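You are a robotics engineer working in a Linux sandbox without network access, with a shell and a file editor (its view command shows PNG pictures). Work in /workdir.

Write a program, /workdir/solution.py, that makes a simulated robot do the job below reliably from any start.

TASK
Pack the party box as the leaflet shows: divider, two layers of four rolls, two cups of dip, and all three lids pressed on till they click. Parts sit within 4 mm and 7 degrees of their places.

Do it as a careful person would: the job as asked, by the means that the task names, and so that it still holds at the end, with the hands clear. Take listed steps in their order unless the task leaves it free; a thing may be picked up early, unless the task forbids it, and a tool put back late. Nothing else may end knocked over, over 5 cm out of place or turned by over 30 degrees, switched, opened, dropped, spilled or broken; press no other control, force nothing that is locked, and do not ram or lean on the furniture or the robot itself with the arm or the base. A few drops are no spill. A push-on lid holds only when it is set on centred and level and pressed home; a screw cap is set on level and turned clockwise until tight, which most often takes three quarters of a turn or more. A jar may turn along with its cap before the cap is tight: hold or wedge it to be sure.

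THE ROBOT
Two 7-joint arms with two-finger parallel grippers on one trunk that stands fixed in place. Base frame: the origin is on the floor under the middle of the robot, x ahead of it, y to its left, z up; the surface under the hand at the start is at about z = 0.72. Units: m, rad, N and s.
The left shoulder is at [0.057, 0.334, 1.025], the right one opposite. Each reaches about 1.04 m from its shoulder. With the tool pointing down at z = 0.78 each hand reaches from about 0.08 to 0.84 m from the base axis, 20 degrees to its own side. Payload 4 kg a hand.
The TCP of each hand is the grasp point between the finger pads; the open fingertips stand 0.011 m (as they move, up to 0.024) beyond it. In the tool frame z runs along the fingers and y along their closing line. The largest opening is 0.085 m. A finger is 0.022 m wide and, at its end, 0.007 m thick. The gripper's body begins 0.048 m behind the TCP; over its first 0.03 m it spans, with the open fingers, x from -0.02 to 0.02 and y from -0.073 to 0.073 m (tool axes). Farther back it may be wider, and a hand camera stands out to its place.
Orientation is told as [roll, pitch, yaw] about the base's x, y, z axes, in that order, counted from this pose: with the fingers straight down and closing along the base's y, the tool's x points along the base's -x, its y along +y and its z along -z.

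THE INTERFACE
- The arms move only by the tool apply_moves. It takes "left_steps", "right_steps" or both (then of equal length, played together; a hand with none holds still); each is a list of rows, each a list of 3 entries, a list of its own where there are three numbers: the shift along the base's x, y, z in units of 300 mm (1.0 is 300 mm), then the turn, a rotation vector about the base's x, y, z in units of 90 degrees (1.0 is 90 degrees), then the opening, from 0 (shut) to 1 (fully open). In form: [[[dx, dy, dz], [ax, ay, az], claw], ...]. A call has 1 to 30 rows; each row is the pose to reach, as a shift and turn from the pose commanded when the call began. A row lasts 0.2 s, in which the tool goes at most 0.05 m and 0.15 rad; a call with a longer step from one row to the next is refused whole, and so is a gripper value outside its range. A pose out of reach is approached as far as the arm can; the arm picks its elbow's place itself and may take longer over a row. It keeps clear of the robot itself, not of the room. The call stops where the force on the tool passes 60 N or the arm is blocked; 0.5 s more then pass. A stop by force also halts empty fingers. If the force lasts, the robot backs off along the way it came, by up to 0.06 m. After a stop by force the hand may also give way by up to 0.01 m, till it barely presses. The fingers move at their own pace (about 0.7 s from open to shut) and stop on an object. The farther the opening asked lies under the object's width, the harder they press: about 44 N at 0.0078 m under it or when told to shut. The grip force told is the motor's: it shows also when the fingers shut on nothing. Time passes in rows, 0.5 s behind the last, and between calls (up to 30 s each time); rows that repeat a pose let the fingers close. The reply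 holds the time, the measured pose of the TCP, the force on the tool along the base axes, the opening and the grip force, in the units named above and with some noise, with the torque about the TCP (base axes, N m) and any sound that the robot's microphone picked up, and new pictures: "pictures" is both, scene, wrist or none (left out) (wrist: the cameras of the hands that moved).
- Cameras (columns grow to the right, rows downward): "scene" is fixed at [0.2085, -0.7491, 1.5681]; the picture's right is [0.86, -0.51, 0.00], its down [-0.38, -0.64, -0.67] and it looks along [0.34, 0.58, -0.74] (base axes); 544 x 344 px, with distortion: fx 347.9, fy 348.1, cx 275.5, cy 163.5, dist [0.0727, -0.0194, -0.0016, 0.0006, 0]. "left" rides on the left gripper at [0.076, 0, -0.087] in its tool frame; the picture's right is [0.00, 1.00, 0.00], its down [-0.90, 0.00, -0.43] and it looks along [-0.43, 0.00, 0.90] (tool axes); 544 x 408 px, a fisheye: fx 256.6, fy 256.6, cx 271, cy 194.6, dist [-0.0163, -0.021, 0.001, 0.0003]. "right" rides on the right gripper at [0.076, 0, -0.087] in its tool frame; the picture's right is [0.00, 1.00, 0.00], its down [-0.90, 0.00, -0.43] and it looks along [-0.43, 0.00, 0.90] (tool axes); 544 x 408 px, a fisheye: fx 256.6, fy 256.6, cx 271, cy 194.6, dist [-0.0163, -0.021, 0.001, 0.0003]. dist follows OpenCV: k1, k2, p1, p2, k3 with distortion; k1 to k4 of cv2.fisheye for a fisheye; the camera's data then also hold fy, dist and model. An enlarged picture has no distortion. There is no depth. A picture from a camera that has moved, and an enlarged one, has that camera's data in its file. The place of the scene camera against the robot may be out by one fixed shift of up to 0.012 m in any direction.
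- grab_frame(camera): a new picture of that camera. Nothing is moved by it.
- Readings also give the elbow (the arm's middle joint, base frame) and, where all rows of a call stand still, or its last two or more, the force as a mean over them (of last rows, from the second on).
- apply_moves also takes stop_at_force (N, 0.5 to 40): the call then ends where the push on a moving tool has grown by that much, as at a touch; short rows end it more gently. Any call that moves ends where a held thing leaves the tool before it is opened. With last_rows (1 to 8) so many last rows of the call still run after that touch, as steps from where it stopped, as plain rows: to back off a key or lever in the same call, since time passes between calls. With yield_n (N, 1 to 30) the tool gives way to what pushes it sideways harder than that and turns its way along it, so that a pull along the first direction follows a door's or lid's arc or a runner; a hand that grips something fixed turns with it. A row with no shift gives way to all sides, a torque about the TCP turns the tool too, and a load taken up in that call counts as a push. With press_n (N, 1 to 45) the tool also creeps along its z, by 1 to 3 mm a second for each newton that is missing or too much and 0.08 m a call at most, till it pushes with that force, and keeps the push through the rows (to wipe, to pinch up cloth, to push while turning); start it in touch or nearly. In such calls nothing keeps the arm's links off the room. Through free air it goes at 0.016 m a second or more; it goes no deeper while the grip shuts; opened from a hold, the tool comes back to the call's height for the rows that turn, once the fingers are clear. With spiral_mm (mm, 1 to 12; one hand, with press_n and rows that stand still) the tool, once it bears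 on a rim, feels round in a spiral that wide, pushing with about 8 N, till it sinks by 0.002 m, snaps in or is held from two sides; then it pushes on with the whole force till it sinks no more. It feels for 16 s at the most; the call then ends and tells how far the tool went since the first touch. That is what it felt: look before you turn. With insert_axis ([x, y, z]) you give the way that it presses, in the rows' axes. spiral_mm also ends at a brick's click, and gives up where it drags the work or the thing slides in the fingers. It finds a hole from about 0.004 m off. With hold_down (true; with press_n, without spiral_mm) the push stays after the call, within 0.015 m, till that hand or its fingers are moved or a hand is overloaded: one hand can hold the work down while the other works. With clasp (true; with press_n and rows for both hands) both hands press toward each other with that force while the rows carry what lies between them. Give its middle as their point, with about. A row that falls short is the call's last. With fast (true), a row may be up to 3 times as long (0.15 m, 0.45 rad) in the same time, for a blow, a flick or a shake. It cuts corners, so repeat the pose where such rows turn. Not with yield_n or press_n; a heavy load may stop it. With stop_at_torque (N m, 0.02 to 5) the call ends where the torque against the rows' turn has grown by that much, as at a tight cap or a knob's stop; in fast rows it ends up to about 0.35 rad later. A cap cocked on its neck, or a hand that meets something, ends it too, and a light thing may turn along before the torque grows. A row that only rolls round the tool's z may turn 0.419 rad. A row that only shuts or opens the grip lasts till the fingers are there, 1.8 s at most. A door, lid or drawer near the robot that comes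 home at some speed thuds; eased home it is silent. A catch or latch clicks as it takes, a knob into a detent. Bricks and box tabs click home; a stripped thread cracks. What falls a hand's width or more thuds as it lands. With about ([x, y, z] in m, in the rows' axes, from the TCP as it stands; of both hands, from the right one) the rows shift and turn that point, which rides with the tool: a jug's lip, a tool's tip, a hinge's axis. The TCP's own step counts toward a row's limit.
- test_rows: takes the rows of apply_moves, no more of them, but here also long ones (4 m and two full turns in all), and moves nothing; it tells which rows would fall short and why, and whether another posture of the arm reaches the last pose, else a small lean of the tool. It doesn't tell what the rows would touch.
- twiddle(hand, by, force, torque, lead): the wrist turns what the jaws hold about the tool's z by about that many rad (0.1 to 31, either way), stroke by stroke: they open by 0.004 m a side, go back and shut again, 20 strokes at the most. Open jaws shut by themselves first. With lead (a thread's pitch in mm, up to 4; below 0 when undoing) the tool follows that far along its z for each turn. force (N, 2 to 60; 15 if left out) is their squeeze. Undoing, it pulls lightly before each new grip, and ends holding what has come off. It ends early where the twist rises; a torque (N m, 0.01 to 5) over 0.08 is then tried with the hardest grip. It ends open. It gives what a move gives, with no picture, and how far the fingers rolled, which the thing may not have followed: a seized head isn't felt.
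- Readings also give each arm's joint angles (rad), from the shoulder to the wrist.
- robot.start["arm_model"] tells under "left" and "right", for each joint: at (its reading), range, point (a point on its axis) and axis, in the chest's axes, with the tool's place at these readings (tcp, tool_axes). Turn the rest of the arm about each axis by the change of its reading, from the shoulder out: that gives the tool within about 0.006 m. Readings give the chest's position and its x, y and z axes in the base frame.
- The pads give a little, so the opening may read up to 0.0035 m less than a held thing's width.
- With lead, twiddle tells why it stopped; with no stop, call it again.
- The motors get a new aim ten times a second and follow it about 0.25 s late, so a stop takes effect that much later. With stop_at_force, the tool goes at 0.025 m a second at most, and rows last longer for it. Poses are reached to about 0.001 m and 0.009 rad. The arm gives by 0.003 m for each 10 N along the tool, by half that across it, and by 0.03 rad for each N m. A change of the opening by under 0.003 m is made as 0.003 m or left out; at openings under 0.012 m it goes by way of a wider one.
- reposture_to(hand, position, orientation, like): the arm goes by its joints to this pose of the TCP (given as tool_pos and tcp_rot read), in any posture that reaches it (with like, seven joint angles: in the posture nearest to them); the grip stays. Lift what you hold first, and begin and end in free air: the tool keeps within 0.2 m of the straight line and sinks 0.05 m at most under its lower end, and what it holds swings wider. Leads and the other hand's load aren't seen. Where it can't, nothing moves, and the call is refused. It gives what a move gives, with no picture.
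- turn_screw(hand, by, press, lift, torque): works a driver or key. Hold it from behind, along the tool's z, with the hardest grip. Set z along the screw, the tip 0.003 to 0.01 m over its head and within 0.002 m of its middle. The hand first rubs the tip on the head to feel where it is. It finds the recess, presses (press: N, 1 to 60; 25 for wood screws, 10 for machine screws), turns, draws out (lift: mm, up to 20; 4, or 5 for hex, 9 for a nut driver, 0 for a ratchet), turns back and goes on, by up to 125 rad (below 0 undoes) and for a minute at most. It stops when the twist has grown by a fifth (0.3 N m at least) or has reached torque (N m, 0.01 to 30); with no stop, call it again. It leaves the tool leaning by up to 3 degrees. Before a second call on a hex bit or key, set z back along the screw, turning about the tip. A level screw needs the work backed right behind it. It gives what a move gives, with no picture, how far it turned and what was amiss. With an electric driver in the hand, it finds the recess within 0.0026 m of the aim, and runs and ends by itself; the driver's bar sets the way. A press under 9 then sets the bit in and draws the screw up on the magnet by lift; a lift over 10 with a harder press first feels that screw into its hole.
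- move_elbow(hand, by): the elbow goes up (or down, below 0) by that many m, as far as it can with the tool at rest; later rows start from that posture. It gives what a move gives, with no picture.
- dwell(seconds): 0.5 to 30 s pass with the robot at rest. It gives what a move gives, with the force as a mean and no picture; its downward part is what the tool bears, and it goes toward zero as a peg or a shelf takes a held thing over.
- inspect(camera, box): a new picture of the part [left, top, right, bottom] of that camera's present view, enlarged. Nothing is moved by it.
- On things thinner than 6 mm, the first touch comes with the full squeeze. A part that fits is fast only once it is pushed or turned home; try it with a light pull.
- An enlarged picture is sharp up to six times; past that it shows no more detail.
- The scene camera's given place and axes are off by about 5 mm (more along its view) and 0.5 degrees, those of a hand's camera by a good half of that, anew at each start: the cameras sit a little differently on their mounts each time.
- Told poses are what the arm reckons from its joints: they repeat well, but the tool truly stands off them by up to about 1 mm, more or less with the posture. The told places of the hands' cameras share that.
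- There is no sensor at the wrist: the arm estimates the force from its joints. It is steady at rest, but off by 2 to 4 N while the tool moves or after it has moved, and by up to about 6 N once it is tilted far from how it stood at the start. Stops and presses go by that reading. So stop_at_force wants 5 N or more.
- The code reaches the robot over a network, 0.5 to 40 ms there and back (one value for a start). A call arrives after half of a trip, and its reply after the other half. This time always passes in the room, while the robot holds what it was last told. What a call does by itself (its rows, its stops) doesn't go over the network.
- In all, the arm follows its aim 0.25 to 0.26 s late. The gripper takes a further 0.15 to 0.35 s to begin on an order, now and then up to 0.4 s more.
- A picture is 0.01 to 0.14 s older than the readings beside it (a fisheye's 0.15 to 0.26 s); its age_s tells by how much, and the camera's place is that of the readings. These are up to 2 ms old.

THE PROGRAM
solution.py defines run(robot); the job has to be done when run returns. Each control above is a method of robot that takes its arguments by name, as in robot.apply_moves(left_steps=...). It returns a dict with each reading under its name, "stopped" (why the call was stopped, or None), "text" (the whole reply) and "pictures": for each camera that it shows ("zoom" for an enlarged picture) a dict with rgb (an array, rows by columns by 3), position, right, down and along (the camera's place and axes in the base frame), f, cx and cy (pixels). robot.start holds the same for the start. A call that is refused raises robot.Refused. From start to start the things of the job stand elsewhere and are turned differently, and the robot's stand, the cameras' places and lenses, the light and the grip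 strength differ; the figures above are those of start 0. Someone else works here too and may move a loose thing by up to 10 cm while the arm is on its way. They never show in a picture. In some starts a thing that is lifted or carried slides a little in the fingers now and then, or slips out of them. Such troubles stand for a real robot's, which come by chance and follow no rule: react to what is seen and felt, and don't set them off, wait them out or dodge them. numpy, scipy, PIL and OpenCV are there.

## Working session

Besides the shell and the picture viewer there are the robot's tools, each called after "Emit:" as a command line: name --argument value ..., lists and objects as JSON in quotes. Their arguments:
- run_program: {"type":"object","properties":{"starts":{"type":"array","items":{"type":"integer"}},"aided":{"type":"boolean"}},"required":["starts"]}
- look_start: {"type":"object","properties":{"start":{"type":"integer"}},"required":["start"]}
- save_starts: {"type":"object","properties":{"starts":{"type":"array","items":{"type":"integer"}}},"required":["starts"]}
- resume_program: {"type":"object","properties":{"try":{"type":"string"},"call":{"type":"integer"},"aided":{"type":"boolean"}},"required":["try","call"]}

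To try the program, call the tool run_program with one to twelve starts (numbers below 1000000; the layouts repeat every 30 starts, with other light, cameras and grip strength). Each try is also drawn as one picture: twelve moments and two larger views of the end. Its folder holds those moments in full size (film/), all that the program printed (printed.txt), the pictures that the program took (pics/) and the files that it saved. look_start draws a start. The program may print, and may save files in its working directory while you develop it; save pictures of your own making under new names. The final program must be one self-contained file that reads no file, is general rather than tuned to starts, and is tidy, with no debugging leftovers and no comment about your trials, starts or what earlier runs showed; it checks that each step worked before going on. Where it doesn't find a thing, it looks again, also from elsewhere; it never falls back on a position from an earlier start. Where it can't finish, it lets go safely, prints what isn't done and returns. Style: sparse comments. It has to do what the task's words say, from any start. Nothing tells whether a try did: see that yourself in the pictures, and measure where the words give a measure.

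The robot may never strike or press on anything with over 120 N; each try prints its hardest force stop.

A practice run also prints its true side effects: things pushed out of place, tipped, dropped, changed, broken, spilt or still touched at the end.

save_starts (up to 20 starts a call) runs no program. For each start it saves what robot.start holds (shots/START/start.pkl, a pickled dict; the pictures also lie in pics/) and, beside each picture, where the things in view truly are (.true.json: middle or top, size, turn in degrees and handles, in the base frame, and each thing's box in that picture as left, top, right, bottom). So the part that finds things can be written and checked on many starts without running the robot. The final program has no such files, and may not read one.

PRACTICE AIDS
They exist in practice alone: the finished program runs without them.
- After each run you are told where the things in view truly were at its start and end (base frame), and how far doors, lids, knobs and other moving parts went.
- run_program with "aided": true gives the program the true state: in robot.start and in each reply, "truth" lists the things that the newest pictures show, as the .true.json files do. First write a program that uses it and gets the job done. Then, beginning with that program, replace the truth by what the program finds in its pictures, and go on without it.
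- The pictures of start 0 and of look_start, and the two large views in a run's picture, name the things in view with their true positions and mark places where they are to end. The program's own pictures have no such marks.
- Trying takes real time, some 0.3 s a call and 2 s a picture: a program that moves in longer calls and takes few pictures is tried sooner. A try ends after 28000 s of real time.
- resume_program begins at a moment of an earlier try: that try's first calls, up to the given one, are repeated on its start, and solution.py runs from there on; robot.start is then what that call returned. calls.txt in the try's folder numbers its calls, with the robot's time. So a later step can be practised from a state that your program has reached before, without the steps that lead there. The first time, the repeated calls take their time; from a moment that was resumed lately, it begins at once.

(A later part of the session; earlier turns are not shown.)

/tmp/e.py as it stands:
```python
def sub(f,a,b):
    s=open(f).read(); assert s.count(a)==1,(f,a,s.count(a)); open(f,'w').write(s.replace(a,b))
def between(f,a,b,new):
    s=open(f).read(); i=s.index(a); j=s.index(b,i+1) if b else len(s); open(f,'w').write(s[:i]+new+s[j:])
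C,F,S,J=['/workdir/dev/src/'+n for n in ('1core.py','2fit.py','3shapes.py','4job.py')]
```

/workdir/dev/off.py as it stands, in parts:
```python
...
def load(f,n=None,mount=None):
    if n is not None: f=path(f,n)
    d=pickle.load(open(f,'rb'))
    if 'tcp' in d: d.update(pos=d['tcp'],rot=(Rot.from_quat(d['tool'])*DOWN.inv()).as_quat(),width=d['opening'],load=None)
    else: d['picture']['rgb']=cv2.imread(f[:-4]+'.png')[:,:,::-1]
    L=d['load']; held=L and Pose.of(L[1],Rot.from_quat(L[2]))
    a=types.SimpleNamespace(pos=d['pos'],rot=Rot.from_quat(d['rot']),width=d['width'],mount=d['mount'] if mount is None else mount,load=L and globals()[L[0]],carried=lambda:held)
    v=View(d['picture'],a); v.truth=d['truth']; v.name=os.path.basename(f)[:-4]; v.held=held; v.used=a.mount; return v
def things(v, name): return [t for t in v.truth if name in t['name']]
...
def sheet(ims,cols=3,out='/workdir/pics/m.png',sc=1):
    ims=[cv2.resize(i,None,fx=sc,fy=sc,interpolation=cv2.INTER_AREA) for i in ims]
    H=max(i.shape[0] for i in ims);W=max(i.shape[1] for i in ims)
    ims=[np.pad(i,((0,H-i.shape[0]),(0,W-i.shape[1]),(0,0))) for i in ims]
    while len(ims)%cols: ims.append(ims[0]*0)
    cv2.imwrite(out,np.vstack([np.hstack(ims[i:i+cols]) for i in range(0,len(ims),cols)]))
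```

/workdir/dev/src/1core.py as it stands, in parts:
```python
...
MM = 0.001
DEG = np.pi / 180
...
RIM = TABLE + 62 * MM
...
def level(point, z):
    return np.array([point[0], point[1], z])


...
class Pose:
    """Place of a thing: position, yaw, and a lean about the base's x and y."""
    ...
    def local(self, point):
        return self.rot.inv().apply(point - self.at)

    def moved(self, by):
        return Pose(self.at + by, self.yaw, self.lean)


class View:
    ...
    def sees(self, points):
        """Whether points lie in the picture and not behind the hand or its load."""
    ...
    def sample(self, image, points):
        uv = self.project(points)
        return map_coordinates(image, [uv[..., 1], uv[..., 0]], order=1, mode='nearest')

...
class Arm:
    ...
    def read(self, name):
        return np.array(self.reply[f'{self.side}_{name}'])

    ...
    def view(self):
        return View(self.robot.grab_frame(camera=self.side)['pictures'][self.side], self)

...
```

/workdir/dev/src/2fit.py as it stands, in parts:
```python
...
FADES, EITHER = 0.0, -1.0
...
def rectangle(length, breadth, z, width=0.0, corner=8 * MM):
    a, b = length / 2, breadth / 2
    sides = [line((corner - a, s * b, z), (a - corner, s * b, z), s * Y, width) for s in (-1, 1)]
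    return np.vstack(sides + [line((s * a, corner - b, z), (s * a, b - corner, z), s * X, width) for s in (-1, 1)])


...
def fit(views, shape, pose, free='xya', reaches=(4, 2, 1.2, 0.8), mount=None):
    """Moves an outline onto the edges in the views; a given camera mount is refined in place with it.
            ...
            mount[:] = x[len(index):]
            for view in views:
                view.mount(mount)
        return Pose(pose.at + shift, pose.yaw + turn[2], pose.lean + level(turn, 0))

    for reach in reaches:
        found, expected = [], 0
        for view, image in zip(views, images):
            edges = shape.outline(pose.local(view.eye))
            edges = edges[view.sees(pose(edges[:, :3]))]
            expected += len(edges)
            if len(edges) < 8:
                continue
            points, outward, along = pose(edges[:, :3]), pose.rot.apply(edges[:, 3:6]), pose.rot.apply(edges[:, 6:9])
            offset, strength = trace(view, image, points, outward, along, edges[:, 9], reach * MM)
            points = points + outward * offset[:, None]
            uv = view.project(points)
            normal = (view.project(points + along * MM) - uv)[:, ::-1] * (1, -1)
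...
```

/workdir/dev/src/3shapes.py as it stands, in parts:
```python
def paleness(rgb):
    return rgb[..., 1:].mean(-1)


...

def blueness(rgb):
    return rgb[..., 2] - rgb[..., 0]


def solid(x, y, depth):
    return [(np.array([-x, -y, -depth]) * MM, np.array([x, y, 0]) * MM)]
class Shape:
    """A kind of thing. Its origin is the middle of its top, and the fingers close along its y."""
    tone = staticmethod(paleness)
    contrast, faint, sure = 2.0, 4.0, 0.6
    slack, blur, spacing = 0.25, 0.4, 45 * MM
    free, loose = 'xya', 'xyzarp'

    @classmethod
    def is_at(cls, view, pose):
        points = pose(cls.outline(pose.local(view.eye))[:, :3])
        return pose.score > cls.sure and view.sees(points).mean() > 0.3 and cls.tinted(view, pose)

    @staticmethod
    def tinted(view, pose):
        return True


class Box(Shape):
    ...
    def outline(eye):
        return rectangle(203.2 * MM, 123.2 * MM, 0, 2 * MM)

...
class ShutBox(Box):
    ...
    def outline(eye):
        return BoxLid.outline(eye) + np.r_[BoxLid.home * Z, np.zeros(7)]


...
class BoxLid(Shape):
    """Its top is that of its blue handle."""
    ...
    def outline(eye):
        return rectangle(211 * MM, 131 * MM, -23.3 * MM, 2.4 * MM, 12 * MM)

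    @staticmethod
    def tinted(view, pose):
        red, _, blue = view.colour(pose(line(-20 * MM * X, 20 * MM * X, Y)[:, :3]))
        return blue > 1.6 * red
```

```bash
cd /workdir; sed -n 1,400p dev/src/4job.py
```

```text
LINER_AT = 35 * MM
FLUTES = (-46.5 * MM, -15.5 * MM, 15.5 * MM, 46.5 * MM)
CUPS_AT = (-68.5 * MM, 29.7 * MM)
SEATED = 4.2 * MM


def around(point, radius):
    return point + radius * np.array([X, -X, Y, -Y])


def fingertips(point, r, opening):
    """The pose of a hand, turned by r, whose fingertips are over this point and reach down to it."""
    return point + r.apply(Z) * tips(opening) + abs(r.apply(X)[2]) * 11 * MM * Z, r


def resting(shape, at, yaw=0.0):
    return Pose(level(at, FLOOR + shape.height), yaw)


class Packer:
    def __init__(self, robot):
        self.arms = Arm(robot, 'right'), Arm(robot, 'left')
        self.box, self.rim = None, Box
        self.overview, self.sightings = [], {}
        self.empty = list(FLUTES)

    # Finding things

    def use(self, arm):
        if arm is not self.arm:
            self.arm.park()
            self.arm = arm

    def spot(self, u, v, z, turn=0.0):
        """A place in the box, with a yaw that suits the hand."""
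        return Pose(level(self.box([u, v, 0]), z), handy(self.box.yaw + turn))

    def middle(self):
        return self.box.at if self.box else np.array([0.47, -0.2, TABLE])

    def is_loose(self, shape, pose):
        return shape is Box or (np.abs(self.box.local(pose.at)[:2]) > (0.11, 0.07)).any()

    def survey(self, points):
        self.sightings = {}
        self.overview = [(self.arm.look(level(p, TABLE), 0.44, ahead=0.09, tilt=15 * DEG), p) for p in points]

    def sighted(self, shape):
        if shape not in self.sightings:
            self.sightings[shape] = kept = []
            for view, point in self.overview:
                for pose in detect(view, shape, resting(shape, point).at, 0.3, 16):
                    if self.is_loose(shape, pose) and all(apart(pose.at, other.at) > shape.spacing for other in kept):
                        kept.append(pose)
            kept.sort(key=lambda pose: -pose.score)
            kept[:] = [pose for pose in kept if pose.score > kept[0].score - 0.2]
            log('sighted', shape.name, len(kept), kept)
        return self.sightings[shape]

    def facing(self, shape, pose):
        """The hand's yaw and lead for a look. A box lid in the hand is held so that it frames the box."""
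        if self.arm.load is BoxLid:
            return handy(pose.yaw), CAMERA[0]
        return handy(pose.yaw + np.pi / 2) if shape in (Box, BoxLid) else np.pi, 0.03

    def examine(self, shape, guess):
        """Looks closely at a thing and follows it if it was moved. Gives its pose and the picture."""
        height = 0.19
        for _ in range(5):
            view = self.arm.look(guess.at, height, *self.facing(shape, guess))
            pose = fit([view], shape, guess, shape.free, (6, 3, 1.5, 1))
            if not shape.is_at(view, pose) or pose.score < 0.85:
                found = detect(view, shape, guess.at, 0.17)
                found = [p for p in found if self.is_loose(shape, p) or not self.is_loose(shape, guess)]
                found = [p for p in found if p.score > found[0].score - 0.25]
                log('search', shape.name, height, pose, found)
                pose = min(found, key=lambda p: apart(p.at, guess.at), default=None)
            if pose is None:
                if height > 0.2:
                    break
                height = 0.34
                continue
            pose = Pose(pose.at, guess.yaw + wrap(pose.yaw - guess.yaw), score=pose.score)
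            if height < 0.2 and apart(pose.at, guess.at) < 30 * MM:
                return pose, view
            guess, height = pose, 0.19
        return None, None

    def find(self, shape, choose=lambda sightings: sightings[0]):
        sweeps = ([(0, 0)] if shape is Box else [(0, -0.28), (0, 0.3)], [(0.1, -0.4), (0.1, 0), (0.1, 0.4)],
                  [(-0.12, 0.4), (-0.12, 0), (-0.12, -0.4)], None)
        for sweep in sweeps:
            while self.sighted(shape):
                guess = choose(self.sighted(shape))
                self.sighted(shape).remove(guess)
                pose, view = self.examine(shape, guess)
                if pose:
                    return pose, view
            if sweep:
                self.survey([self.middle() + (x, y, 0) for x, y in sweep])
        raise Trouble(f'no {shape.name} to be found')

    def see_box(self):
        pose, view = self.examine(Box, self.box)
        if pose is None:
            self.overview, self.sightings = [], {}
            pose, view = self.find(Box)
        log('box', pose, apart(pose.at, self.box.at) / MM) if apart(pose.at, self.box.at) > 3 * MM else None
        guess = Pose(level(pose.at, RIM), self.box.yaw + wrap(pose.yaw - self.box.yaw))
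        self.box = fit([view], Box, guess, 'xya', (1.5, 1))
        return view

    def calibrate(self, arm):
        """Finds the box and, from seeing it in several ways, how the camera sits on the hand."""
        self.use(arm)
        self.sightings = {Box: [self.box] if self.box else []}
        for x, y in ((0, 0), (0.1, 0.1), (0, 0), (0, -0.25), (0, 0.3), (-0.1, 0), (0, 0)):
            for guess in self.sighted(Box)[:1]:
                views = [arm.look(guess.at, height, yaw * DEG, side=side) for yaw, height, side in
                         ((180, 0.3, 0), (110, 0.22, 0), (180, 0.2, 0.1), (180, 0.2, -0.1), (250, 0.22, 0), (180, 0.16, 0))]
                box = fit(views, Box, Pose(level(guess.at, RIM), guess.yaw), 'xya', (7, 5, 3, 1.5, 0.8), arm.mount)
                scores = [fit([view], Box, box, 'z', (1,)).score for view in views]
                log('mount', arm.side, np.round(arm.mount[:3] / MM, 1), np.round(arm.mount[3:] / DEG, 2), box, np.round(scores, 2))
                if min(scores) > 0.6:
                    ways = [Pose(box.at, box.yaw + turn) for turn in (0, np.pi)]
                    log('ribs', [[round(Box.ribbed(view, way)) for view in views] for way in ways])
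                    self.box = max(ways, key=lambda way: sum(Box.ribbed(view, way) for view in views))
                    return
                arm.mount[:] = 0
            self.survey([self.middle() + (x, y, 0)])
        raise Trouble('the box cannot be seen clearly')

    def prepare(self):
        right, left = self.arms
        left.posture(*PARKS['left'])
        right.posture(np.array([0.42, -0.25, 1.06]), turned(np.pi))
        self.calibrate(right)
        self.calibrate(left)
        self.use(right)
        self.overview, self.sightings = [], {}

    def still_there(self, view):
        box = fit([view], self.rim, self.box, 'xya', (2.5, 1.2, 0.8))
        log('  box', np.round(self.box.local(box.at)[:2] / MM, 2), round((box.yaw - self.box.yaw) / DEG, 2), round(box.score, 2)) if box.score < 0.7 or apart(box.at, self.box.at) > MM else None
        if box.score < 0.45 or apart(box.at, self.box.at) > 2.5 * MM:
            return False
        self.box = box
        return True

    def visit(self, approach):
        """Goes to a pose by the box, anew if the box was moved meanwhile. Gives the picture from there."""
        for _ in range(4):
            view = approach()
            if self.still_there(view):
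                return view
            self.see_box()
        raise Trouble('the box does not stay in its place')

    # Handling things

    def roomy_yaw(self, shape, pose, view):
        """The way to take a round thing for which the fingers come down on the plainest ground."""
        spots = np.array([(x * MM, s * (shape.radius + y * MM), -shape.depth)
                          for s in (-1, 1) for x in range(-12, 13, 3) for y in range(4, 19, 2)])

        def cost(yaw):
            way = Pose(pose.at, yaw)
            tones = np.log(view.sample(view.rgb.sum(-1), way(spots)) + 30).reshape(2, -1)
            return np.ptp(tones, axis=1).sum() + 10 * abs(self.arm.pitch([way])) + 0.1 * abs(yaw - np.pi)
        return min(np.arange(90, 271, 15) * DEG, key=cost)

    def fetch(self, shape, goal):
        """Finds a part, with the arm that best reaches both it and its goal."""
        def choose(sightings):
            def effort(choice):
                arm, pose = choice
                strain = arm.strain([p.moved(0.03 * Z) for p in (pose, goal)], margin=0.02)
                return strain + 0.005 * (arm is not self.arm) + 0.01 * apart(pose.at, goal.at) - 0.1 * pose.score
            arm, pose = min(((arm, pose) for arm in self.arms for pose in sightings), key=effort)
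            self.use(arm)
            return pose
        return self.find(shape, choose)

    def close_on(self, shape):
        """Tells whether the jaws have closed on the part."""
        arm = self.arm
        for opening in shape.openings[1:]:
            arm.grip(opening * MM)
        if shape is Roll:
            # The jaws end a little wider with each grip, then much narrower: only that grip holds a roll.
            before = 0
            for _ in range(10):
                arm.grip(24 * MM)
                arm.grip(19.9 * MM)
                if arm.width < max(before - 0.25 * MM, 19.65 * MM):
                    break
                before = arm.width
        log('grip', arm.width, arm.squeeze)
        return abs(arm.width - shape.width) < max(2 * MM, 0.07 * shape.width) and (shape is Roll or arm.squeeze > 4)

    def pick(self, shape, pose, first, goal):
        """Picks up a part that was seen in the `first` picture."""
        arm = self.arm
        pose = Pose(pose.at, handy(pose.yaw) if 'a' in shape.free else self.roomy_yaw(shape, pose, first))
        pitch = Rot.from_rotvec(arm.pitch([pose.moved(0.03 * Z), goal.moved(0.04 * Z)]) * Y)
        arm.source, arm.opening = pose, shape.openings[0] * MM
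        above = (shape.depth + 25 * MM) * Z

        p, r = fingertips(pose.at - shape.depth * Z, pose.rot * pitch, shape.width)
        arm.travel(p + above, r, hold=3)
        view = arm.view()
        top = fit([first, view], shape, pose, shape.free + 'z', (4, 2, 1.2)).at[2]
        log('  top', round((top - FLOOR - shape.height) / MM, 1))
        top = min((FLOOR + shape.height, TABLE + shape.height, top), key=lambda z: abs(z - top) + 3 * MM * (z == top))
        near = fit([view], shape, Pose(level(pose.at, top), pose.yaw), shape.free, (3, 1.5, 1))
        log('near', shape.name, near, np.round((near.at - pose.at) / MM, 1), 'pitch', round(pitch.as_rotvec()[1] / DEG))
        if not shape.is_at(view, near) or apart(near.at, pose.at) > 4 * MM:
            raise Slip

        arm.source = pose = near
        p, r = fingertips(pose.at - shape.depth * Z, pose.rot * pitch, shape.width)
        arm.go(p + above - 5 * MM * Z, r)
        if arm.go(p, r, step=0.005, stop_at_force=7):
            log('  pick stopped', round((arm.pos[2] - p[2]) / MM, 1))
            if arm.pos[2] > p[2] + shape.depth / 2:
                raise Slip
            p[2] = max(p[2], arm.pos[2] + 1.5 * MM)
        arm.settle(p, r, 0.8 * MM)
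        if not self.close_on(shape):
            raise Slip
        arm.load = shape
        arm.hold(pose if shape.width > 15 * MM else Pose.of(pose.at, arm.rot * pitch.inv()))
        self.rise()

    def regard(self, view, zoom=False):
        """Measures how the load sits in the hand."""
        arm, expected = self.arm, self.arm.carried()
        shape = IN_HAND.get(arm.load, arm.load)
        pose = max((fit([view], shape, expected, shape.loose, reaches) for reaches in ((1, 0.6), (3, 2, 1.2, 0.8))),
                   key=lambda p: p.score)
        if pose.score < 0.75:
            starts = [Pose(expected([x, 0, z]), expected.yaw, expected.lean + expected.rot.apply(Y) * pitch)
                      for x in (-6 * MM, 0, 6 * MM) for z in (0, -4 * MM) for pitch in (-8 * DEG, 0, 8 * DEG)]
            poses = [fit([view], shape, start, shape.loose, (4, 2, 1.2, 0.8)) for start in starts]
            pose = max([pose] + poses, key=lambda p: p.score - 10 * np.linalg.norm(p.at - expected.at))
        if pose.score < 0.45:
            log('not in hand', pose)
            raise Slip
        if zoom:
            view = arm.zoom(view, around(pose.at - shape.height / 2 * Z, shape.size + 6 * MM))
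            pose = fit([view], shape, pose, shape.loose, (1, 0.6, 0.4))
        log('held', shape.name, np.round(expected.local(pose.at) / MM, 1), np.round((expected.rot.inv() * pose.rot).as_rotvec() / DEG, 1), round(pose.score, 2)) if pose.score < 0.75 or np.linalg.norm(expected.local(pose.at)) > 1.5 * MM else None
        arm.hold(pose)
        return view

    def hover(self, goal, z, turn=0.0):
        """The load over its goal, with its bottom at this height."""
        return Pose(level(goal.at, z + self.arm.load.height), goal.yaw + turn)

    def over(self, goal, z):
        """The load over its goal, with the fingertips at this height."""
        p, r = self.arm.hand_for(goal)
        lowest = min((p + r.apply([x, 0, -tips(self.arm.width)]))[2] for x in (-11 * MM, 11 * MM))
        return goal.moved((z - lowest) * Z)

    def bring(self, aim, gap=5 * MM):
        """Carries the load over its place, a gap above the rim."""
        def approach():
            arm.travel(*arm.hand_for(self.hover(aim(), RIM + gap)), hold=3)
            return arm.view()

        arm = self.arm
        if arm.load is not Roll:
            self.regard(self.see_box())
        return self.visit(approach)

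    def home_in(self, goal, within):
        arm = self.arm
        p, r = arm.hand_for(goal)
        arm.settle(p, r, within, r.inv().apply(goal.at - arm.load.height * Z - p))

    def lower(self, goal, within=2.5 * MM):
        """Lowers the load until it stands on something. Tells whether that is at its goal."""
        arm = self.arm
        arm.shift((goal.at[2] - 1.5 * MM - arm.carried().at[2]) * Z, step=0.003, stop_at_force=8)
        log('lowered', round((arm.carried().at[2] - goal.at[2]) / MM, 1), arm.read('wrist_force'), bool(arm.reply['stopped']))
        return arm.carried().at[2] < goal.at[2] + within

    def rise(self):
        self.arm.go(level(self.arm.pos, self.arm.clear()), step=0.02)

    def release(self, opening):
        self.arm.let_go(opening)
        self.rise()

    def poise(self, point, yaw):
        """Holds the shut fingertips just over a point in the box. Tells whether the box has stayed."""
        arm = self.arm
        arm.opening = 0.0
        p, r = fingertips(point, turned(yaw) * Rot.from_rotvec(arm.pitch([Pose(point + tips(0) * Z, yaw)]) * Y), 0)
        arm.travel(p + 25 * MM * Z, r, hold=3)
        if not self.still_there(arm.view()):
            return False
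        arm.go(p + 4 * MM * Z, r, step=0.01, stop_at_force=8)
        if not arm.reply['stopped']:
            arm.settle(p + 4 * MM * Z, r, 0.7 * MM)
        return True

    def nudge(self, point, way, yaw=None, depth=4 * MM):
        """Slides a thing by a light touch on its top."""
        arm = self.arm
        if self.poise(point, handy(np.arctan2(way[1], way[0]) + np.pi / 2) if yaw is None else yaw):
            stopped = arm.shift(-(4 * MM + depth) * Z, step=0.0006, stop_at_force=6)
            log('  nudge', np.round(self.box.rot.inv().apply(way)[:2] / MM, 1), 'touch', round((arm.pos[2] - tips(0) - point[2]) / MM, 1), bool(stopped), arm.read('wrist_force'))
            arm.shift(way, step=0.0008)
        self.rise()

    def push(self, point, yaw):
        """Presses on a lid until it clicks, or as hard as any lid could need."""
        arm, clicks = self.arm, self.arm.clicks
        if self.poise(point, yaw):
            lowest = arm.pos[2] - 12 * MM
            while arm.clicks == clicks and arm.read('wrist_force')[2] < 51 and arm.pos[2] > lowest:
                if arm.shift(-2.5 * MM * Z, step=0.0013, hold=1):
                    break
            log('  push', round((arm.pos[2] - lowest) / MM - 8, 1), arm.read('wrist_force'), arm.clicks > clicks)
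        self.rise()

    def attempt(self, shape, aim, place, secure):
        """Takes a part, places it and makes sure of it; again if it was moved away, slipped or went astray."""
        astray = None
        for _ in range(7):
            try:
                pose, view = astray or self.fetch(shape, aim())
                self.pick(shape, pose, view, aim())
                place()
            except Slip:
                arm = self.arm
                log('SLIP', shape.name, arm.pos, bool(arm.load))
                last = arm.carried() if arm.load else arm.source
                self.release(max(arm.opening, shape.openings[1] * MM))
                if self.is_loose(shape, last):
                    astray, self.sightings[shape] = None, [resting(shape, last.at, last.yaw)]
                    continue
            astray = secure()
            if not astray:
                return
        raise Trouble(f'the {shape.name} could not be put in its place')

    def stray(self, shape, aim, free):
        """A part that does not sit in its place, with the picture of it."""
        view, goal = self.see_box(), aim()
        pose = fit([view], shape, goal, free, (4, 2.5, 1.5, 1))
        log('CHECK', shape.name, np.round(self.box.local(pose.at) / MM, 1), np.round((goal.rot.inv() * pose.rot).as_rotvec() / DEG, 1), round(pose.score, 2))
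        if pose.score < 0.5:
            raise Trouble(f'the {shape.name} is not to be seen in its place')
        if apart(pose.at, goal.at) > 3.2 * MM or abs(pose.at[2] - goal.at[2]) > 3.2 * MM or pose.tilt > 3 * DEG:
            return pose, view
        return None

    def put_back(self):
        """Sets the load down where it was taken."""
        arm = self.arm
        try:
            if arm.load:
                opening = arm.load.openings[0] * MM
                arm.travel(*arm.hand_for(arm.source.moved(20 * MM * Z)))
                self.home_in(arm.source.moved(20 * MM * Z), 0.5 * MM)
                self.lower(arm.source.moved(1.5 * MM * Z))
                self.release(opening)
        except Slip:
            self.release(arm.opening + 8 * MM)

    # The leaflet's steps

    def divider(self):
        def aim():
            return self.spot(Box.slot, 0, FLOOR + Divider.height, np.pi / 2)

        def enter():
            """Turned a little it passes the rim easily, and it centres the box as it is straightened."""
            arm, low = self.arm, RIM + Box.ribs + 7 * MM
            self.regard(self.bring(aim, 8 * MM))
            arm.go(*arm.hand_for(self.hover(aim(), RIM + 8 * MM, 20 * DEG)))
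            if not self.lower(self.hover(aim(), low + 1.5 * MM, 20 * DEG)):
                return False
            arm.go(*arm.hand_for(self.hover(aim(), low)))
            for near, far in np.array([(0, 0), (0, 0), (0, 0.5), (0, -0.5), (0.4, 0.4), (-0.4, -0.4)]) * MM:
                arm.wait(2)
                view = arm.view()
                if not self.still_there(view) or not self.still_there(self.regard(view, zoom=True)):
                    break
                goal = aim()
                goal = Pose(goal([goal.local(arm.carried().at)[0], (near + far) / 2, 0]), goal.yaw + (far - near) / 0.118)
                self.home_in(self.hover(goal, low), 0.25 * MM)
                stopped = arm.shift(-13 * MM * Z, step=0.0012, stop_at_force=6)
                log('  try', near / MM, far / MM, round(arm.carried().at[2]*1e3-54, 1), 'STOP' if stopped else 'in')
```

```bash
cd /workdir; sed -n 401,900p dev/src/4job.py
```

```text
                if not stopped and self.lower(goal, 12 * MM):
                    return True
                arm.shift((low + Divider.height - arm.carried().at[2]) * Z)
            return False

        def slide_in():
            for _ in range(4):
                if enter():
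                    return self.release(15 * MM)
                self.rise()
            raise Trouble('the divider does not go in')

        self.attempt(Divider, aim, slide_in, lambda: self.stray(Divider, aim, 'xya'))

    def liner(self, layer):
        def aim():
            return self.spot(LINER_AT, 0, FLOOR + layer * Liner.height, np.pi / 2)

        def set_in():
            for _ in range(5):
                self.regard(self.bring(aim))
                self.home_in(self.hover(aim(), RIM + 3 * MM), 0.5 * MM)
                if self.lower(aim(), 3.5 * MM):
                    return self.release(15 * MM)
                self.rise()
            raise Trouble('the liner does not go in')

        self.attempt(Liner, aim, set_in, lambda: self.stray(Liner, aim, 'xyzarp'))
        self.empty = list(FLUTES)

    def roll(self, layer):
        top = FLOOR + layer * Liner.height

        def flute(u):
            return self.spot(LINER_AT + u, 0, top - 14 * MM, np.pi / 2)

        def aim():
            return flute(self.empty[0])

        def lay():
            """The fingers do not fit in a flute, and they need room from the divider and the wall."""
            arm = self.arm
            self.regard(self.bring(aim))
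            room = (26 if layer == 1 else 21) * MM
            u = np.clip(LINER_AT + self.empty[0], Box.slot + 1.5 * MM + room, 100.5 * MM - room)
            goal = self.over(self.spot(u, 0, top, np.pi / 2), top + (1 + layer * 0.7) * MM)
            self.home_in(Pose(level(goal.at, arm.carried().at[2]), goal.yaw), 0.8 * MM)
            arm.go(*arm.hand_for(goal), step=0.005, stop_at_force=7)
            self.release(24 * MM)

        def newest(view):
            """The roll in the box that is not one of those laid before."""
            def is_new(roll):
                laid = [flute(u) for u in FLUTES if u not in self.empty]
                old = any(apart(roll.at, p.at) < 10 * MM and abs(wrap(roll.yaw - p.yaw)) < 12 * DEG for p in laid)
                return Roll.is_at(view, roll) and not old

            starts = [aim().moved(aim().rot.apply(X) * x * MM) for x in (0, -8, 8)]
            rolls = list(filter(is_new, (fit([view], Roll, start, 'xya', (4, 2.5, 1.5, 1)) for start in starts)))
            if not rolls:
                guesses = [p for z in (-10 * MM, 10 * MM) for p in search(view, Roll, level(flute(0).at, top + z), 0.08, 10)]
                rolls = list(filter(is_new, (fit([view], Roll, guess, 'xyza', (5, 3, 1.5, 1)) for guess in guesses)))
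            return max(rolls, key=lambda roll: roll.score, default=None)

        def straighten():
            for _ in range(6):
                view = self.see_box()
                roll = newest(view)
                if roll is None:
                    return self.fetch(Roll, aim())
                log('CHECK', 'roll', np.round(self.box.local(roll.at) / MM, 1), round(wrap(roll.yaw - aim().yaw) / DEG, 1), round(roll.score, 2))
                self.empty.sort(key=lambda u: apart(flute(u).at, roll.at))
                goal = aim()
                askew = wrap(roll.yaw - goal.yaw)
                if abs(askew) > 20 * DEG or abs(goal.local(roll.at)[1]) > 17 * MM or roll.at[2] > top:
                    return roll, view
                if roll.at[2] != goal.at[2]:
                    roll = fit([view], Roll, Pose(level(roll.at, goal.at[2]), roll.yaw), 'xya', (3, 1.5, 1))
                if apart(roll.at, goal.at) < 3 * MM and abs(askew) < 5.5 * DEG:
                    self.empty = sorted(self.empty[1:])
                    return None
                roll = Pose(roll.at, goal.yaw + askew)
                points = np.outer((-25 * MM, 25 * MM) if abs(askew) >= 5.5 * DEG else (0,), X)
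                point = max(points, key=lambda point: apart(roll(point), goal(point)))
                miss = goal(point) - roll(point)
                riding = abs(goal.rot.inv().apply(miss)[1]) > 7 * MM
                self.nudge(roll(point) + (Roll.height + 4 * MM * riding) * Z, miss, goal.yaw, 2.5 * MM)
            raise Trouble('a roll does not lie in its flute')

        self.attempt(Roll, aim, lay, straighten)

    def cup_spot(self, side, above=0.0):
        return self.spot(CUPS_AT[0], side * CUPS_AT[1], FLOOR + Cup.height + above, np.pi / 2)

    def look_at_cup(self, side):
        return self.visit(lambda: self.arm.look(self.cup_spot(side).at, 0.15, self.cup_spot(side).yaw, ahead=0.0))

    def see_cup(self, side):
        view, spot = self.look_at_cup(side), self.cup_spot(side)
        cup = fit([view], Cup, spot, 'xy', (6, 3, 1.5))
        if not Cup.is_at(view, cup):
            cup = min(detect(view, Cup, spot.at, 0.035), key=lambda p: apart(p.at, spot.at), default=None)
        if cup is None:
            raise Trouble('a cup does not stand in its place')
        cup = fit([self.arm.zoom(view, around(cup.at, 0.036))], Cup, Pose(cup.at, spot.yaw), 'xy', (1.2, 0.6, 0.4))
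        log('cup', np.round(self.box.local(cup.at)[:2] / MM, 2), round(cup.score, 2))
        return cup

    def see_lid(self, side):
        view, spot = self.look_at_cup(side), self.cup_spot(side, SEATED)
        rough = max((fit([view], CupLid, spot.moved(heading(a) * 4 * MM), 'xyz', (7, 4, 2)) for a in np.arange(4) * np.pi / 2),
                    key=lambda lid: lid.score - 10 * abs(lid.at[2] - spot.at[2]))
        close = self.arm.zoom(view, around(spot.at, 0.044))
        starts = [Pose(level(rough.at, spot.at[2] + tilt * 25 * MM), spot.yaw, heading(a) * tilt)
                  for tilt, count in ((0, 1), (8 * DEG, 6), (22 * DEG, 4)) for a in spot.yaw + np.arange(count) * 2 * np.pi / count]
        lids = [fit([close], CupLid, start, 'xyzrp', (3, 2, 1.2, 0.6)) for start in starts]
        lid = max(lids, key=lambda lid: lid.score and np.exp(-(lid.misses / 0.4) ** 2).mean())
        log('lid', np.round(self.box.local(lid.at) / MM + (0, 0, 22), 1), np.round(self.box.rot.inv().apply(lid.rot.apply(Z))[:2] / DEG, 1), round(lid.score, 2))
        if lid.score < 0.4:
            raise Trouble('a lid does not lie on its cup')
        return lid

    def centre(self, side, see, within):
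        """Slides a cup by the inner side of its rim or lid until it is in its place."""
        for tries_left in range(5, -1, -1):
            pose = see(side)
            miss = level(self.cup_spot(side).at - pose.at, 0)
            u, v, _ = np.abs(self.box.rot.inv().apply(miss))
            if u < 2.4 * MM and v < (within if tries_left > 1 else max(within, 2 * MM)):
                return
            if tries_left:
                self.nudge(pose.at - side * 14 * MM * self.box.rot.apply(Y), miss + 0.4 * MM * unit(miss))
        raise Trouble('a cup cannot be set in its place')

    def cup(self, side):
        def aim():
            return self.cup_spot(side)

        def stand():
            """The fingers do not fit beside it in the box, so they let go just over the rim."""
            arm = self.arm
            self.regard(self.bring(aim, 8 * MM), zoom=True)
            goal = self.over(aim(), RIM + 1.2 * MM)
            self.home_in(Pose(level(goal.at, arm.carried().at[2]), goal.yaw), 0.6 * MM)
            if not arm.go(*arm.hand_for(goal), step=0.005, stop_at_force=8):
                self.home_in(goal, 0.4 * MM)
            log('release', np.round(self.box.local(arm.carried().at - Cup.height * arm.carried().rot.apply(Z)) / MM, 1), np.round(arm.carried().lean[:2] / DEG, 1))
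            self.release(55 * MM)

        self.attempt(Cup, aim, stand, lambda: self.centre(side, self.see_cup, 1.3 * MM))

    def cup_lid(self, side):
        cup = clicks = None

        def drop():
            def approach():
                nonlocal cup, goal
                cup = self.see_cup(side)
                goal = self.over(cup, RIM + 1.5 * MM)
                arm.travel(*arm.hand_for(goal.moved(6 * MM * Z)), hold=3)
                return arm.view()

            nonlocal cup, clicks
            arm, goal = self.arm, None
            clicks = arm.clicks
            self.regard(self.see_box(), zoom=True)
            self.regard(self.visit(approach), zoom=True)
            goal = self.over(cup, RIM + 1.5 * MM)
            arm.go(*arm.hand_for(goal), step=0.004, stop_at_force=8)
            self.home_in(goal, 0.2 * MM)
            cup = self.box.local(cup.at)
            self.release(60 * MM)

        def seat():
            for _ in range(12):
                lid = self.see_lid(side)
                miss = level(self.box(cup) - lid.at, 0)
                low = level(lid.rot.apply(Z), 0)
                if lid.tilt < 2.5 * DEG and lid.at[2] < FLOOR + Cup.height + 6.5 * MM:
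                    self.push(lid.at, lid.yaw)
                    if self.arm.clicks > clicks:
                        return self.centre(side, self.see_lid, (1.3 if side < 0 else 2.4) * MM)
                elif 2.5 * DEG <= lid.tilt < 15 * DEG:
                    self.nudge(lid(11.5 * MM * lid.rot.inv().apply(unit(low))), -unit(low) * (np.linalg.norm(miss) + MM))
                else:
                    self.nudge(lid.at + 8 * MM * lid.tilt * Z, miss, depth=16 * MM * lid.tilt + 4 * MM)
            raise Trouble('a cup lid does not click')

        self.attempt(CupLid, lambda: self.cup_spot(side, SEATED), drop, seat)

    def box_lid(self):
        def aim():
            return self.spot(0, 0, RIM + BoxLid.home)

        def set_on():
            for x, y in np.array([(0, 0), (0, 0), (0, 1), (0, -1), (1, 0), (-1, 0)]) * MM:
                self.regard(self.bring(aim, 25 * MM))
                goal = self.hover(aim().moved(self.box.rot.apply([x, y, 0])), RIM + 3 * MM)
                self.arm.go(*self.arm.hand_for(goal), step=0.01)
                self.home_in(goal, 0.3 * MM)
                if self.lower(aim(), 3.5 * MM):
                    return self.release(30 * MM)
                self.rise()
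            raise Trouble('the box lid does not go on')

        def press():
            clicks = self.arm.clicks
            for _ in range(4):
                lid, view = self.examine(BoxLid, aim())
                if lid is None:
                    return self.fetch(BoxLid, aim())
                lid = fit([view], BoxLid, lid, 'xyzarp', (4, 2.5, 1.5, 1))
                log('CHECK', 'box lid', np.round(self.box.local(lid.at) / MM, 1), np.round(lid.lean / DEG, 1), round(lid.score, 2))
                if abs(lid.at[2] - aim().at[2]) > 3.5 * MM or lid.tilt > 2 * DEG:
                    break
                if self.arm.clicks > clicks:
                    return None
                self.box, self.rim = Pose(level(lid.at, RIM), self.box.yaw + wrap(lid.yaw - self.box.yaw)), ShutBox
                self.push(aim().at, aim().yaw)
                self.rim = Box
            return lid, view

        self.attempt(BoxLid, aim, set_on, press)

    def steps(self):
        yield 'finding the box', self.prepare, ()
        yield 'divider', self.divider, ()
        for layer in (1, 2):
            yield f'liner {layer}', self.liner, (layer,)
            for i in range(len(FLUTES)):
                yield f'roll {i + 1} of layer {layer}', self.roll, (layer,)
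        for i, side in enumerate((-1, 1)):
            yield f'cup {i + 1}', self.cup, (side,)
        for i, side in enumerate((-1, 1)):
            yield f'cup lid {i + 1}', self.cup_lid, (side,)
        yield 'box lid', self.box_lid, ()


def run(robot):
    packer = Packer(robot)
    steps = list(packer.steps())
    for i, (name, step, arguments) in enumerate(steps):
        if skip(name): continue  #dev
        log('==', name, packer.arm.reply['clock'])
        try:
            step(*arguments)
        except (Trouble, robot.Refused) as trouble:
            print(f'Stopped: {trouble}. Not done:', ', '.join(step[0] for step in steps[i:]))
            break
    else:
        print('The box is packed and all three lids clicked.')
    try:
        packer.put_back()
        packer.arm.park()
    except (Trouble, robot.Refused) as trouble:
        print(f'The arm could not be drawn back: {trouble}')
```

```bash
cd /workdir; ls runs/045_start7 | tail -30; tail -20 runs/045_start7/log.txt; nproc
```

```text
116r_examine.png
117r_examine.pkl
117r_examine.png
118r_examine.pkl
118r_examine.png
119r_examine.pkl
119r_examine.png
120r_survey.pkl
120r_survey.png
121r_survey.pkl
121r_survey.png
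122r_survey.pkl
122r_survey.png
123r_survey.pkl
123r_survey.png
124r_survey.pkl
124r_survey.png
125r_survey.pkl
125r_survey.png
126r_survey.pkl
126r_survey.png
127r_survey.pkl
127r_survey.png
calls.txt
film
film.png
log.txt
pics
printed.txt
solution.py
110 lid [-67.5  29.7   3. ] [ 0.1 -2.2] 1.0
110 == box lid 678.3
110 sighted box lid 1 [[454.5 -337.8 746.7 a90.1 s0.97]]
111 search box lid 0.19 [454.7 -338.0 746.7 a89.9 s0.50] [[454.5 -336.7 749.2 a89.9 s0.97]]
111   elbow right 14 [ -4. -35.   9.]
112   top 0.6
112 near box lid [454.5 -337.1 749.0 a89.9 s0.83] [ 0.1 -0.5 -0.2] pitch 0
112 grip 0.014 24.6
112   elbow right 29 [ -7. -70.  23.]
114 STOP stopped in row 4 (right hand): the force on the tool changed by as much as was asked; the commanded pose now l
114 lowered 1.8 [-1.5  0.5  1.1] True
115 search box lid 0.19 [517.7 -81.5 799.5 a94.7 s0.32] []
116 search box lid 0.34 [519.3 -82.7 799.5 a94.8 s0.49] [[517.0 -83.6 791.1 a94.7 s0.73]]
117 search box lid 0.19 [515.7 -87.3 791.1 a95.0 s0.28] []
118 search box lid 0.34 [517.0 -83.1 791.1 a94.8 s0.71] [[517.5 -88.8 790.7 a94.8 s0.72]]
119 search box lid 0.19 [514.3 -86.9 790.7 a94.4 s0.26] []
121 sighted box lid 0 []
124 sighted box lid 0 []
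127 sighted box lid 0 []
127   elbow right 41 [ 36. 122.  35.]
2
```

```bash
cd /workdir; cat > /tmp/a.py <<'E'
exec(open('/workdir/dev/off.py').read())
ims=[cv2.imread(glob.glob(f'/workdir/runs/045_start7/{n}r*.png')[0]) for n in (111,112,113,114,115,116)]
sheet(ims,3)
E
python /tmp/a.py
```

```text
(no output)
```

View /workdir/pics/m.png

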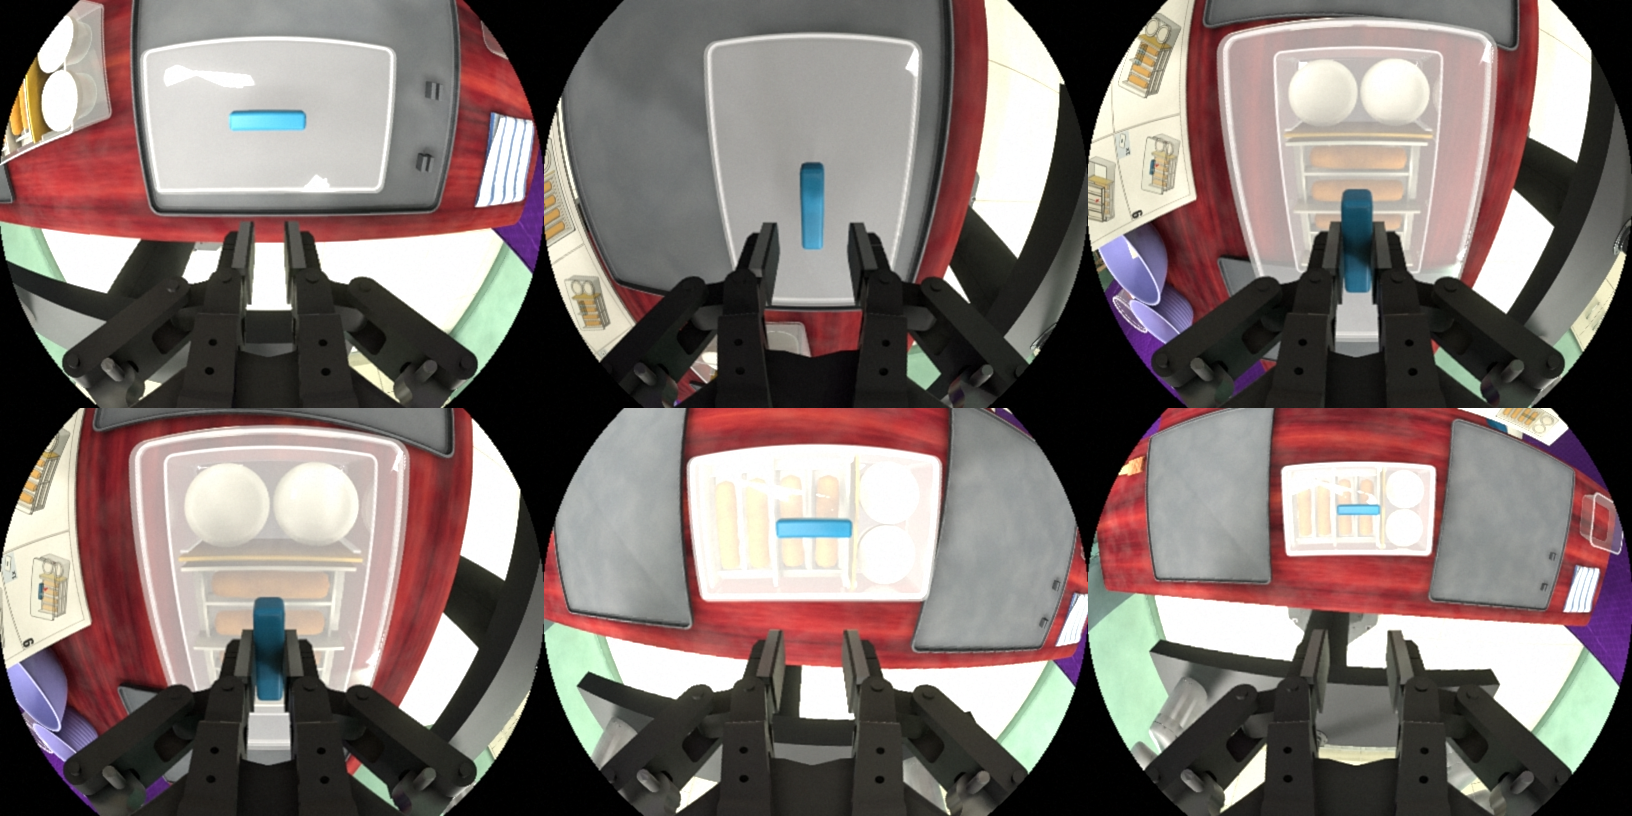

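```bash
cd /workdir; cat > /tmp/a.py <<'E'
exec(open('/workdir/dev/off.py').read())
L=pickle.load(open('/tmp/lids.pkl','rb'))
print(L[0])
for d,kind,f,g,ft in L:
    if kind!='box' and 'start7' not in d: continue
    v=load(f); p=Pose(*ft[:3])
    e=rectangle(200*MM,120*MM,-15.5*MM,0,12*MM); pts=p(e[:,:3]); ok=v.sees(pts)
    t=v.sample(paleness(v.rgb),pts[ok])
    e=BoxLid.outline(0); pts=p(e[:,:3]); ok=v.sees(pts); l=v.sample(paleness(v.rgb),pts[ok])
    print(d[-12:],kind,v.name,round(ft[3],2),np.percentile(t,[10,50,90]).round(),np.percentile(l,[10,50,90]).round(), paleness(v.rgb).max())
E
python /tmp/a.py
```

```text
('/037_start0', 'tray', '/workdir/runs/037_start0/126r_examine.pkl', (array([ 0.5043, -0.3885,  0.749 ]), 1.5690509975429023, array([0., 0., 0.])), (array([ 0.5044714 , -0.38815693,  0.74918401]), np.float64(1.567349569788559), array([0., 0., 0.]), np.float64(0.9900990099009901)))
/037_start0 box 130r_examine 0.99 [218. 245. 249.] [238. 245. 249.] 255.0
/037_start0 box 131r_poise 0.89 [185. 224. 239.] [232. 240. 247.] 255.0
/037_start0 box 132r_examine 0.99 [212. 230. 238.] [225. 241. 247.] 255.0
037_start22 box 126r_examine 0.95 [214. 231. 236.] [230. 235. 240.] 255.0
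037_start22 box 127r_pick 0.85 [167. 212. 225.] [179. 221. 226.] 252.5
/039_start1 box 127r_examine 0.9 [205. 225. 231.] [220. 230. 243.] 255.0
/039_start1 box 128r_poise 0.89 [177. 219. 229.] [219. 230. 239.] 255.0
/039_start1 box 129r_examine 0.98 [215. 227. 239.] [221. 244. 253.] 255.0
/039_start2 box 132r_examine 0.96 [192. 216. 224.] [218. 222. 230.] 255.0
/039_start2 box 133r_poise 0.92 [161. 208. 217.] [212. 217. 223.] 255.0
/039_start2 box 134r_examine 0.99 [185. 195. 204.] [201. 212. 220.] 255.0
/039_start4 box 121r_examine 0.98 [171. 185. 199.] [185. 191. 201.] 255.0
/039_start4 box 122r_poise 0.87 [187. 214. 222.] [209. 216. 225.] 255.0
/039_start4 box 123r_examine 0.95 [195. 204. 223.] [203. 218. 223.] 255.0
/039_start6 box 122r_examine 0.91 [182. 203. 217.] [203. 209. 218.] 255.0
/039_start6 box 123r_poise 0.98 [160. 176. 203.] [207. 212. 218.] 255.0
/039_start6 box 124r_examine 0.95 [161. 176. 191.] [181. 187. 193.] 234.5
/039_start8 box 132r_examine 0.92 [164. 186. 193.] [182. 188. 194.] 253.5
/039_start8 box 133r_poise 0.92 [140. 177. 186.] [180. 184. 189.] 243.0
/039_start8 box 134r_examine 1.0 [173. 183. 190.] [184. 197. 203.] 255.0
045_start14 box 117r_examine 0.96 [160. 184. 192.] [183. 189. 194.] 252.5
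045_start14 box 118r_poise 0.87 [160. 188. 197.] [188. 194. 199.] 255.0
045_start14 box 119r_examine 0.97 [157. 173. 178.] [175. 183. 189.] 241.5
/045_start3 box 116r_examine 0.91 [172. 194. 213.] [194. 201. 208.] 247.5
/045_start3 box 117r_poise 0.88 [171. 219. 227.] [219. 223. 228.] 255.0
/045_start3 box 118r_examine 1.0 [187. 199. 224.] [209. 215. 221.] 255.0
/045_start5 box 117r_examine 0.99 [184. 201. 216.] [202. 213. 224.] 255.0
/045_start5 box 118r_poise 0.95 [148. 193. 208.] [193. 203. 214.] 255.0
/045_start5 box 119r_examine 1.0 [165. 176. 190.] [185. 195. 210.] 255.0
/045_start7 tray 111r_examine 0.95 [206. 231. 242.] [253. 254. 255.] 255.0
/045_start7 tray 112r_pick 0.93 [157. 175. 186.] [211. 225. 230.] 255.0
/045_start7 held 113r_examine 0.99 [160. 203. 214.] [224. 233. 244.] 255.0
/045_start7 held 114r_approach 0.99 [165. 211. 225.] [233. 242. 253.] 255.0
/045_start7 box 115r_examine 0.37 [253. 254. 255.] [253. 254. 255.] 255.0
/045_start7 box 116r_examine 0.64 [240. 248. 253.] [252. 254. 255.] 255.0
/045_start7 box 117r_examine 0.43 [250. 254. 255.] [253. 254. 255.] 255.0
/045_start7 box 118r_examine 0.67 [238. 249. 253.] [253. 254. 255.] 255.0
/045_start7 box 119r_examine 0.47 [253. 254. 255.] [254. 254. 255.] 255.0
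```

```bash
cd /workdir; cp -r dev/src dev/old/src_ctx8a; cat > /tmp/ed.py <<'E'
exec(open('/tmp/e.py').read())
sub(F,"edges = shape.outline(pose.local(view.eye))\n","edges = shape.edges(view, pose)\n")
sub(S,'''    @classmethod
    def is_at(cls, view, pose):
        points = pose(cls.outline(pose.local(view.eye))[:, :3])
''','''    @classmethod
    def edges(cls, view, pose):
        return cls.outline(pose.local(view.eye))

    @classmethod
    def is_at(cls, view, pose):
        points = pose(cls.edges(view, pose)[:, :3])
''')
sub(S,'''    @staticmethod
    def outline(eye):
        return BoxLid.outline(eye) + np.r_[BoxLid.home * Z, np.zeros(7)]
''','''    @staticmethod
    def edges(view, pose):
        return BoxLid.edges(view, pose.moved(BoxLid.home * Z)) + np.r_[BoxLid.home * Z, np.zeros(7)]
''')
sub(S,'''-23.3 * MM, 2.4 * MM, 12 * MM)
''','''-23.3 * MM, 2.4 * MM, 12 * MM)

    @classmethod
    def edges(cls, view, pose):
        """Where glare washes out the bright line of its skirt, the silhouette stands in."""
        def washed(edges):
            return view.sample(paleness(view.rgb), pose(edges[:, :3] - 4 * MM * edges[:, 3:6])) > WASH
        skirt, top = cls.outline(view.eye), rectangle(213.4 * MM, 133.4 * MM, -15.5 * MM, FADES, 12 * MM)
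        return np.vstack([skirt[~washed(skirt)], top[washed(top)]])
''')
sub(S,'''def blueness(rgb):
    return rgb[..., 2] - rgb[..., 0]


''','')
E
python /tmp/ed.py; cat > /tmp/a.py <<'E'
exec(open('/workdir/dev/off.py').read())
L=pickle.load(open('/tmp/lids.pkl','rb'))
for d,kind,f,g,ft in L:
    if 'start7' not in d and 'start0' not in d: continue
    v=load(f); p=Pose(*ft[:3]); out=[]
    b=things(v,'party box') if v.truth else None
    if kind=='box' and b: p=Pose(level(b[0]['centre'],RIM+BoxLid.home+1*MM),b[0]['yaw']*DEG)
    for WASH in (300,247,240,230):
        q=fit([v],BoxLid,p,'xyzarp' if kind=='box' else 'xyza',(4,2.5,1.5,1)); out.append(f'{np.round(p.local(q.at)/MM,1)} t{q.tilt/DEG:.1f} s{q.score:.2f}')
    print(d[-8:],kind,v.name[:8],*out,sep=' | ')
E
python /tmp/a.py
```

```text
7_start0 | tray | 126r_exa | [-0. -0. -0.] t0.0 s0.99 | [-0. -0. -0.] t0.0 s0.96 | [-0. -0. -0.] t0.0 s0.96 | [-0. -0. -0.] t0.0 s0.95
7_start0 | tray | 127r_pic | [-0. -0. -0.] t0.0 s0.88 | [-0. -0. -0.] t0.0 s0.84 | [-0.1 -0.  -0.2] t0.0 s0.58 | [-0.1 -0.  -0.3] t0.0 s0.53
7_start0 | held | 128r_exa | [-0.  0. -0.] t0.0 s1.00 | [-0.  0. -0.] t0.0 s1.00 | [-0.1 -0.  -0.2] t0.0 s1.00 | [-0.2 -0.  -0.8] t0.0 s0.91
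7_start0 | held | 129r_app | [-0. -0. -0.] t0.2 s0.98 | [-0.  0. -0.] t0.2 s1.00 | [-0.  0. -0.] t0.2 s1.00 | [ 0. -0. -0.] t0.2 s1.00
7_start0 | box | 130r_exa | [ 1.1  1.1 -0.6] t0.9 s0.95 | [ 1.4  0.6 -0.9] t0.4 s0.95 | [ 1.1  0.8 -0.5] t0.7 s0.87 | [ 0.9  0.4 -0.5] t0.4 s0.91
7_start0 | box | 131r_poi | [ 1.6  2.3 -0.2] t1.8 s0.91 | [ 1.5  2.2 -0.2] t1.7 s0.90 | [ 1.6  1.4 -0.2] t0.9 s0.78 | [  1.4 -11.2   3.3] t14.0 s0.86
7_start0 | box | 132r_exa | [ 1.7  0.6 -1.3] t0.1 s0.99 | [ 1.7  0.6 -1.3] t0.1 s0.99 | [ 1.7  0.6 -1.3] t0.1 s0.98 | [ 1.6  0.4 -1.3] t0.0 s0.91
5_start7 | tray | 111r_exa | [-0. -0. -0.] t0.0 s0.95 | [ 0.2 -0.  -0.5] t0.0 s0.86 | [ 0.1 -0.  -0.7] t0.0 s0.81 | [ 0.1  0.  -0.7] t0.0 s0.73
5_start7 | tray | 112r_pic | [-0. -0. -0.] t0.0 s0.92 | [ 0. -0. -0.] t0.0 s0.92 | [ 0. -0. -0.] t0.0 s0.92 | [-0. -0. -0.] t0.0 s0.92
5_start7 | held | 113r_exa | [ 0. -0.  0.] t0.1 s0.99 | [ 0. -0.  0.] t0.1 s0.99 | [ 0. -0.  0.] t0.1 s1.00 | [ 0. -0. -0.] t0.1 s1.00
5_start7 | held | 114r_app | [0. 0. 0.] t0.1 s0.99 | [-0. -0. -0.] t0.1 s1.00 | [ 0. -0. -0.] t0.1 s1.00 | [ 0.1 -0.  -0. ] t0.1 s1.00
5_start7 | box | 115r_exa | [ 0.1 -1.4  1. ] t0.5 s0.39 | [ 0.2 -1.9 -0.5] t1.4 s0.74 | [ 0.2 -2.  -0.6] t1.4 s0.79 | [ 0.2 -2.  -0.6] t1.5 s0.87
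5_start7 | box | 116r_exa | [ 0.2 -4.6 -5.7] t4.6 s0.77 | [ 0.3 -1.4 -2.2] t0.4 s0.85 | [ 0.3 -1.2 -2.2] t0.1 s1.00 | [ 0.3 -1.2 -2.2] t0.1 s1.00
5_start7 | box | 117r_exa | [ 1.  -1.5  0.4] t0.3 s0.42 | [ 0.2 -2.  -0.3] t0.7 s0.75 | [ 0.2 -2.  -0.3] t0.7 s0.80 | [ 0.2 -2.1 -0.3] t0.9 s0.89
5_start7 | box | 118r_exa | [-0.2 -4.1 -6.2] t3.7 s0.75 | [-0.  -1.3 -2.2] t0.7 s0.92 | [ 0.1 -1.1 -2.2] t0.1 s1.00 | [ 0.2 -1.1 -2.2] t0.0 s1.00
5_start7 | box | 119r_exa | [ 0.  -1.  -0.1] t0.3 s0.45 | [ 0.  -2.2 -0.4] t1.2 s0.76 | [-0.5 -2.8  0.1] t2.2 s0.76 | [ 0.1 -2.2 -0.5] t1.2 s0.89
```

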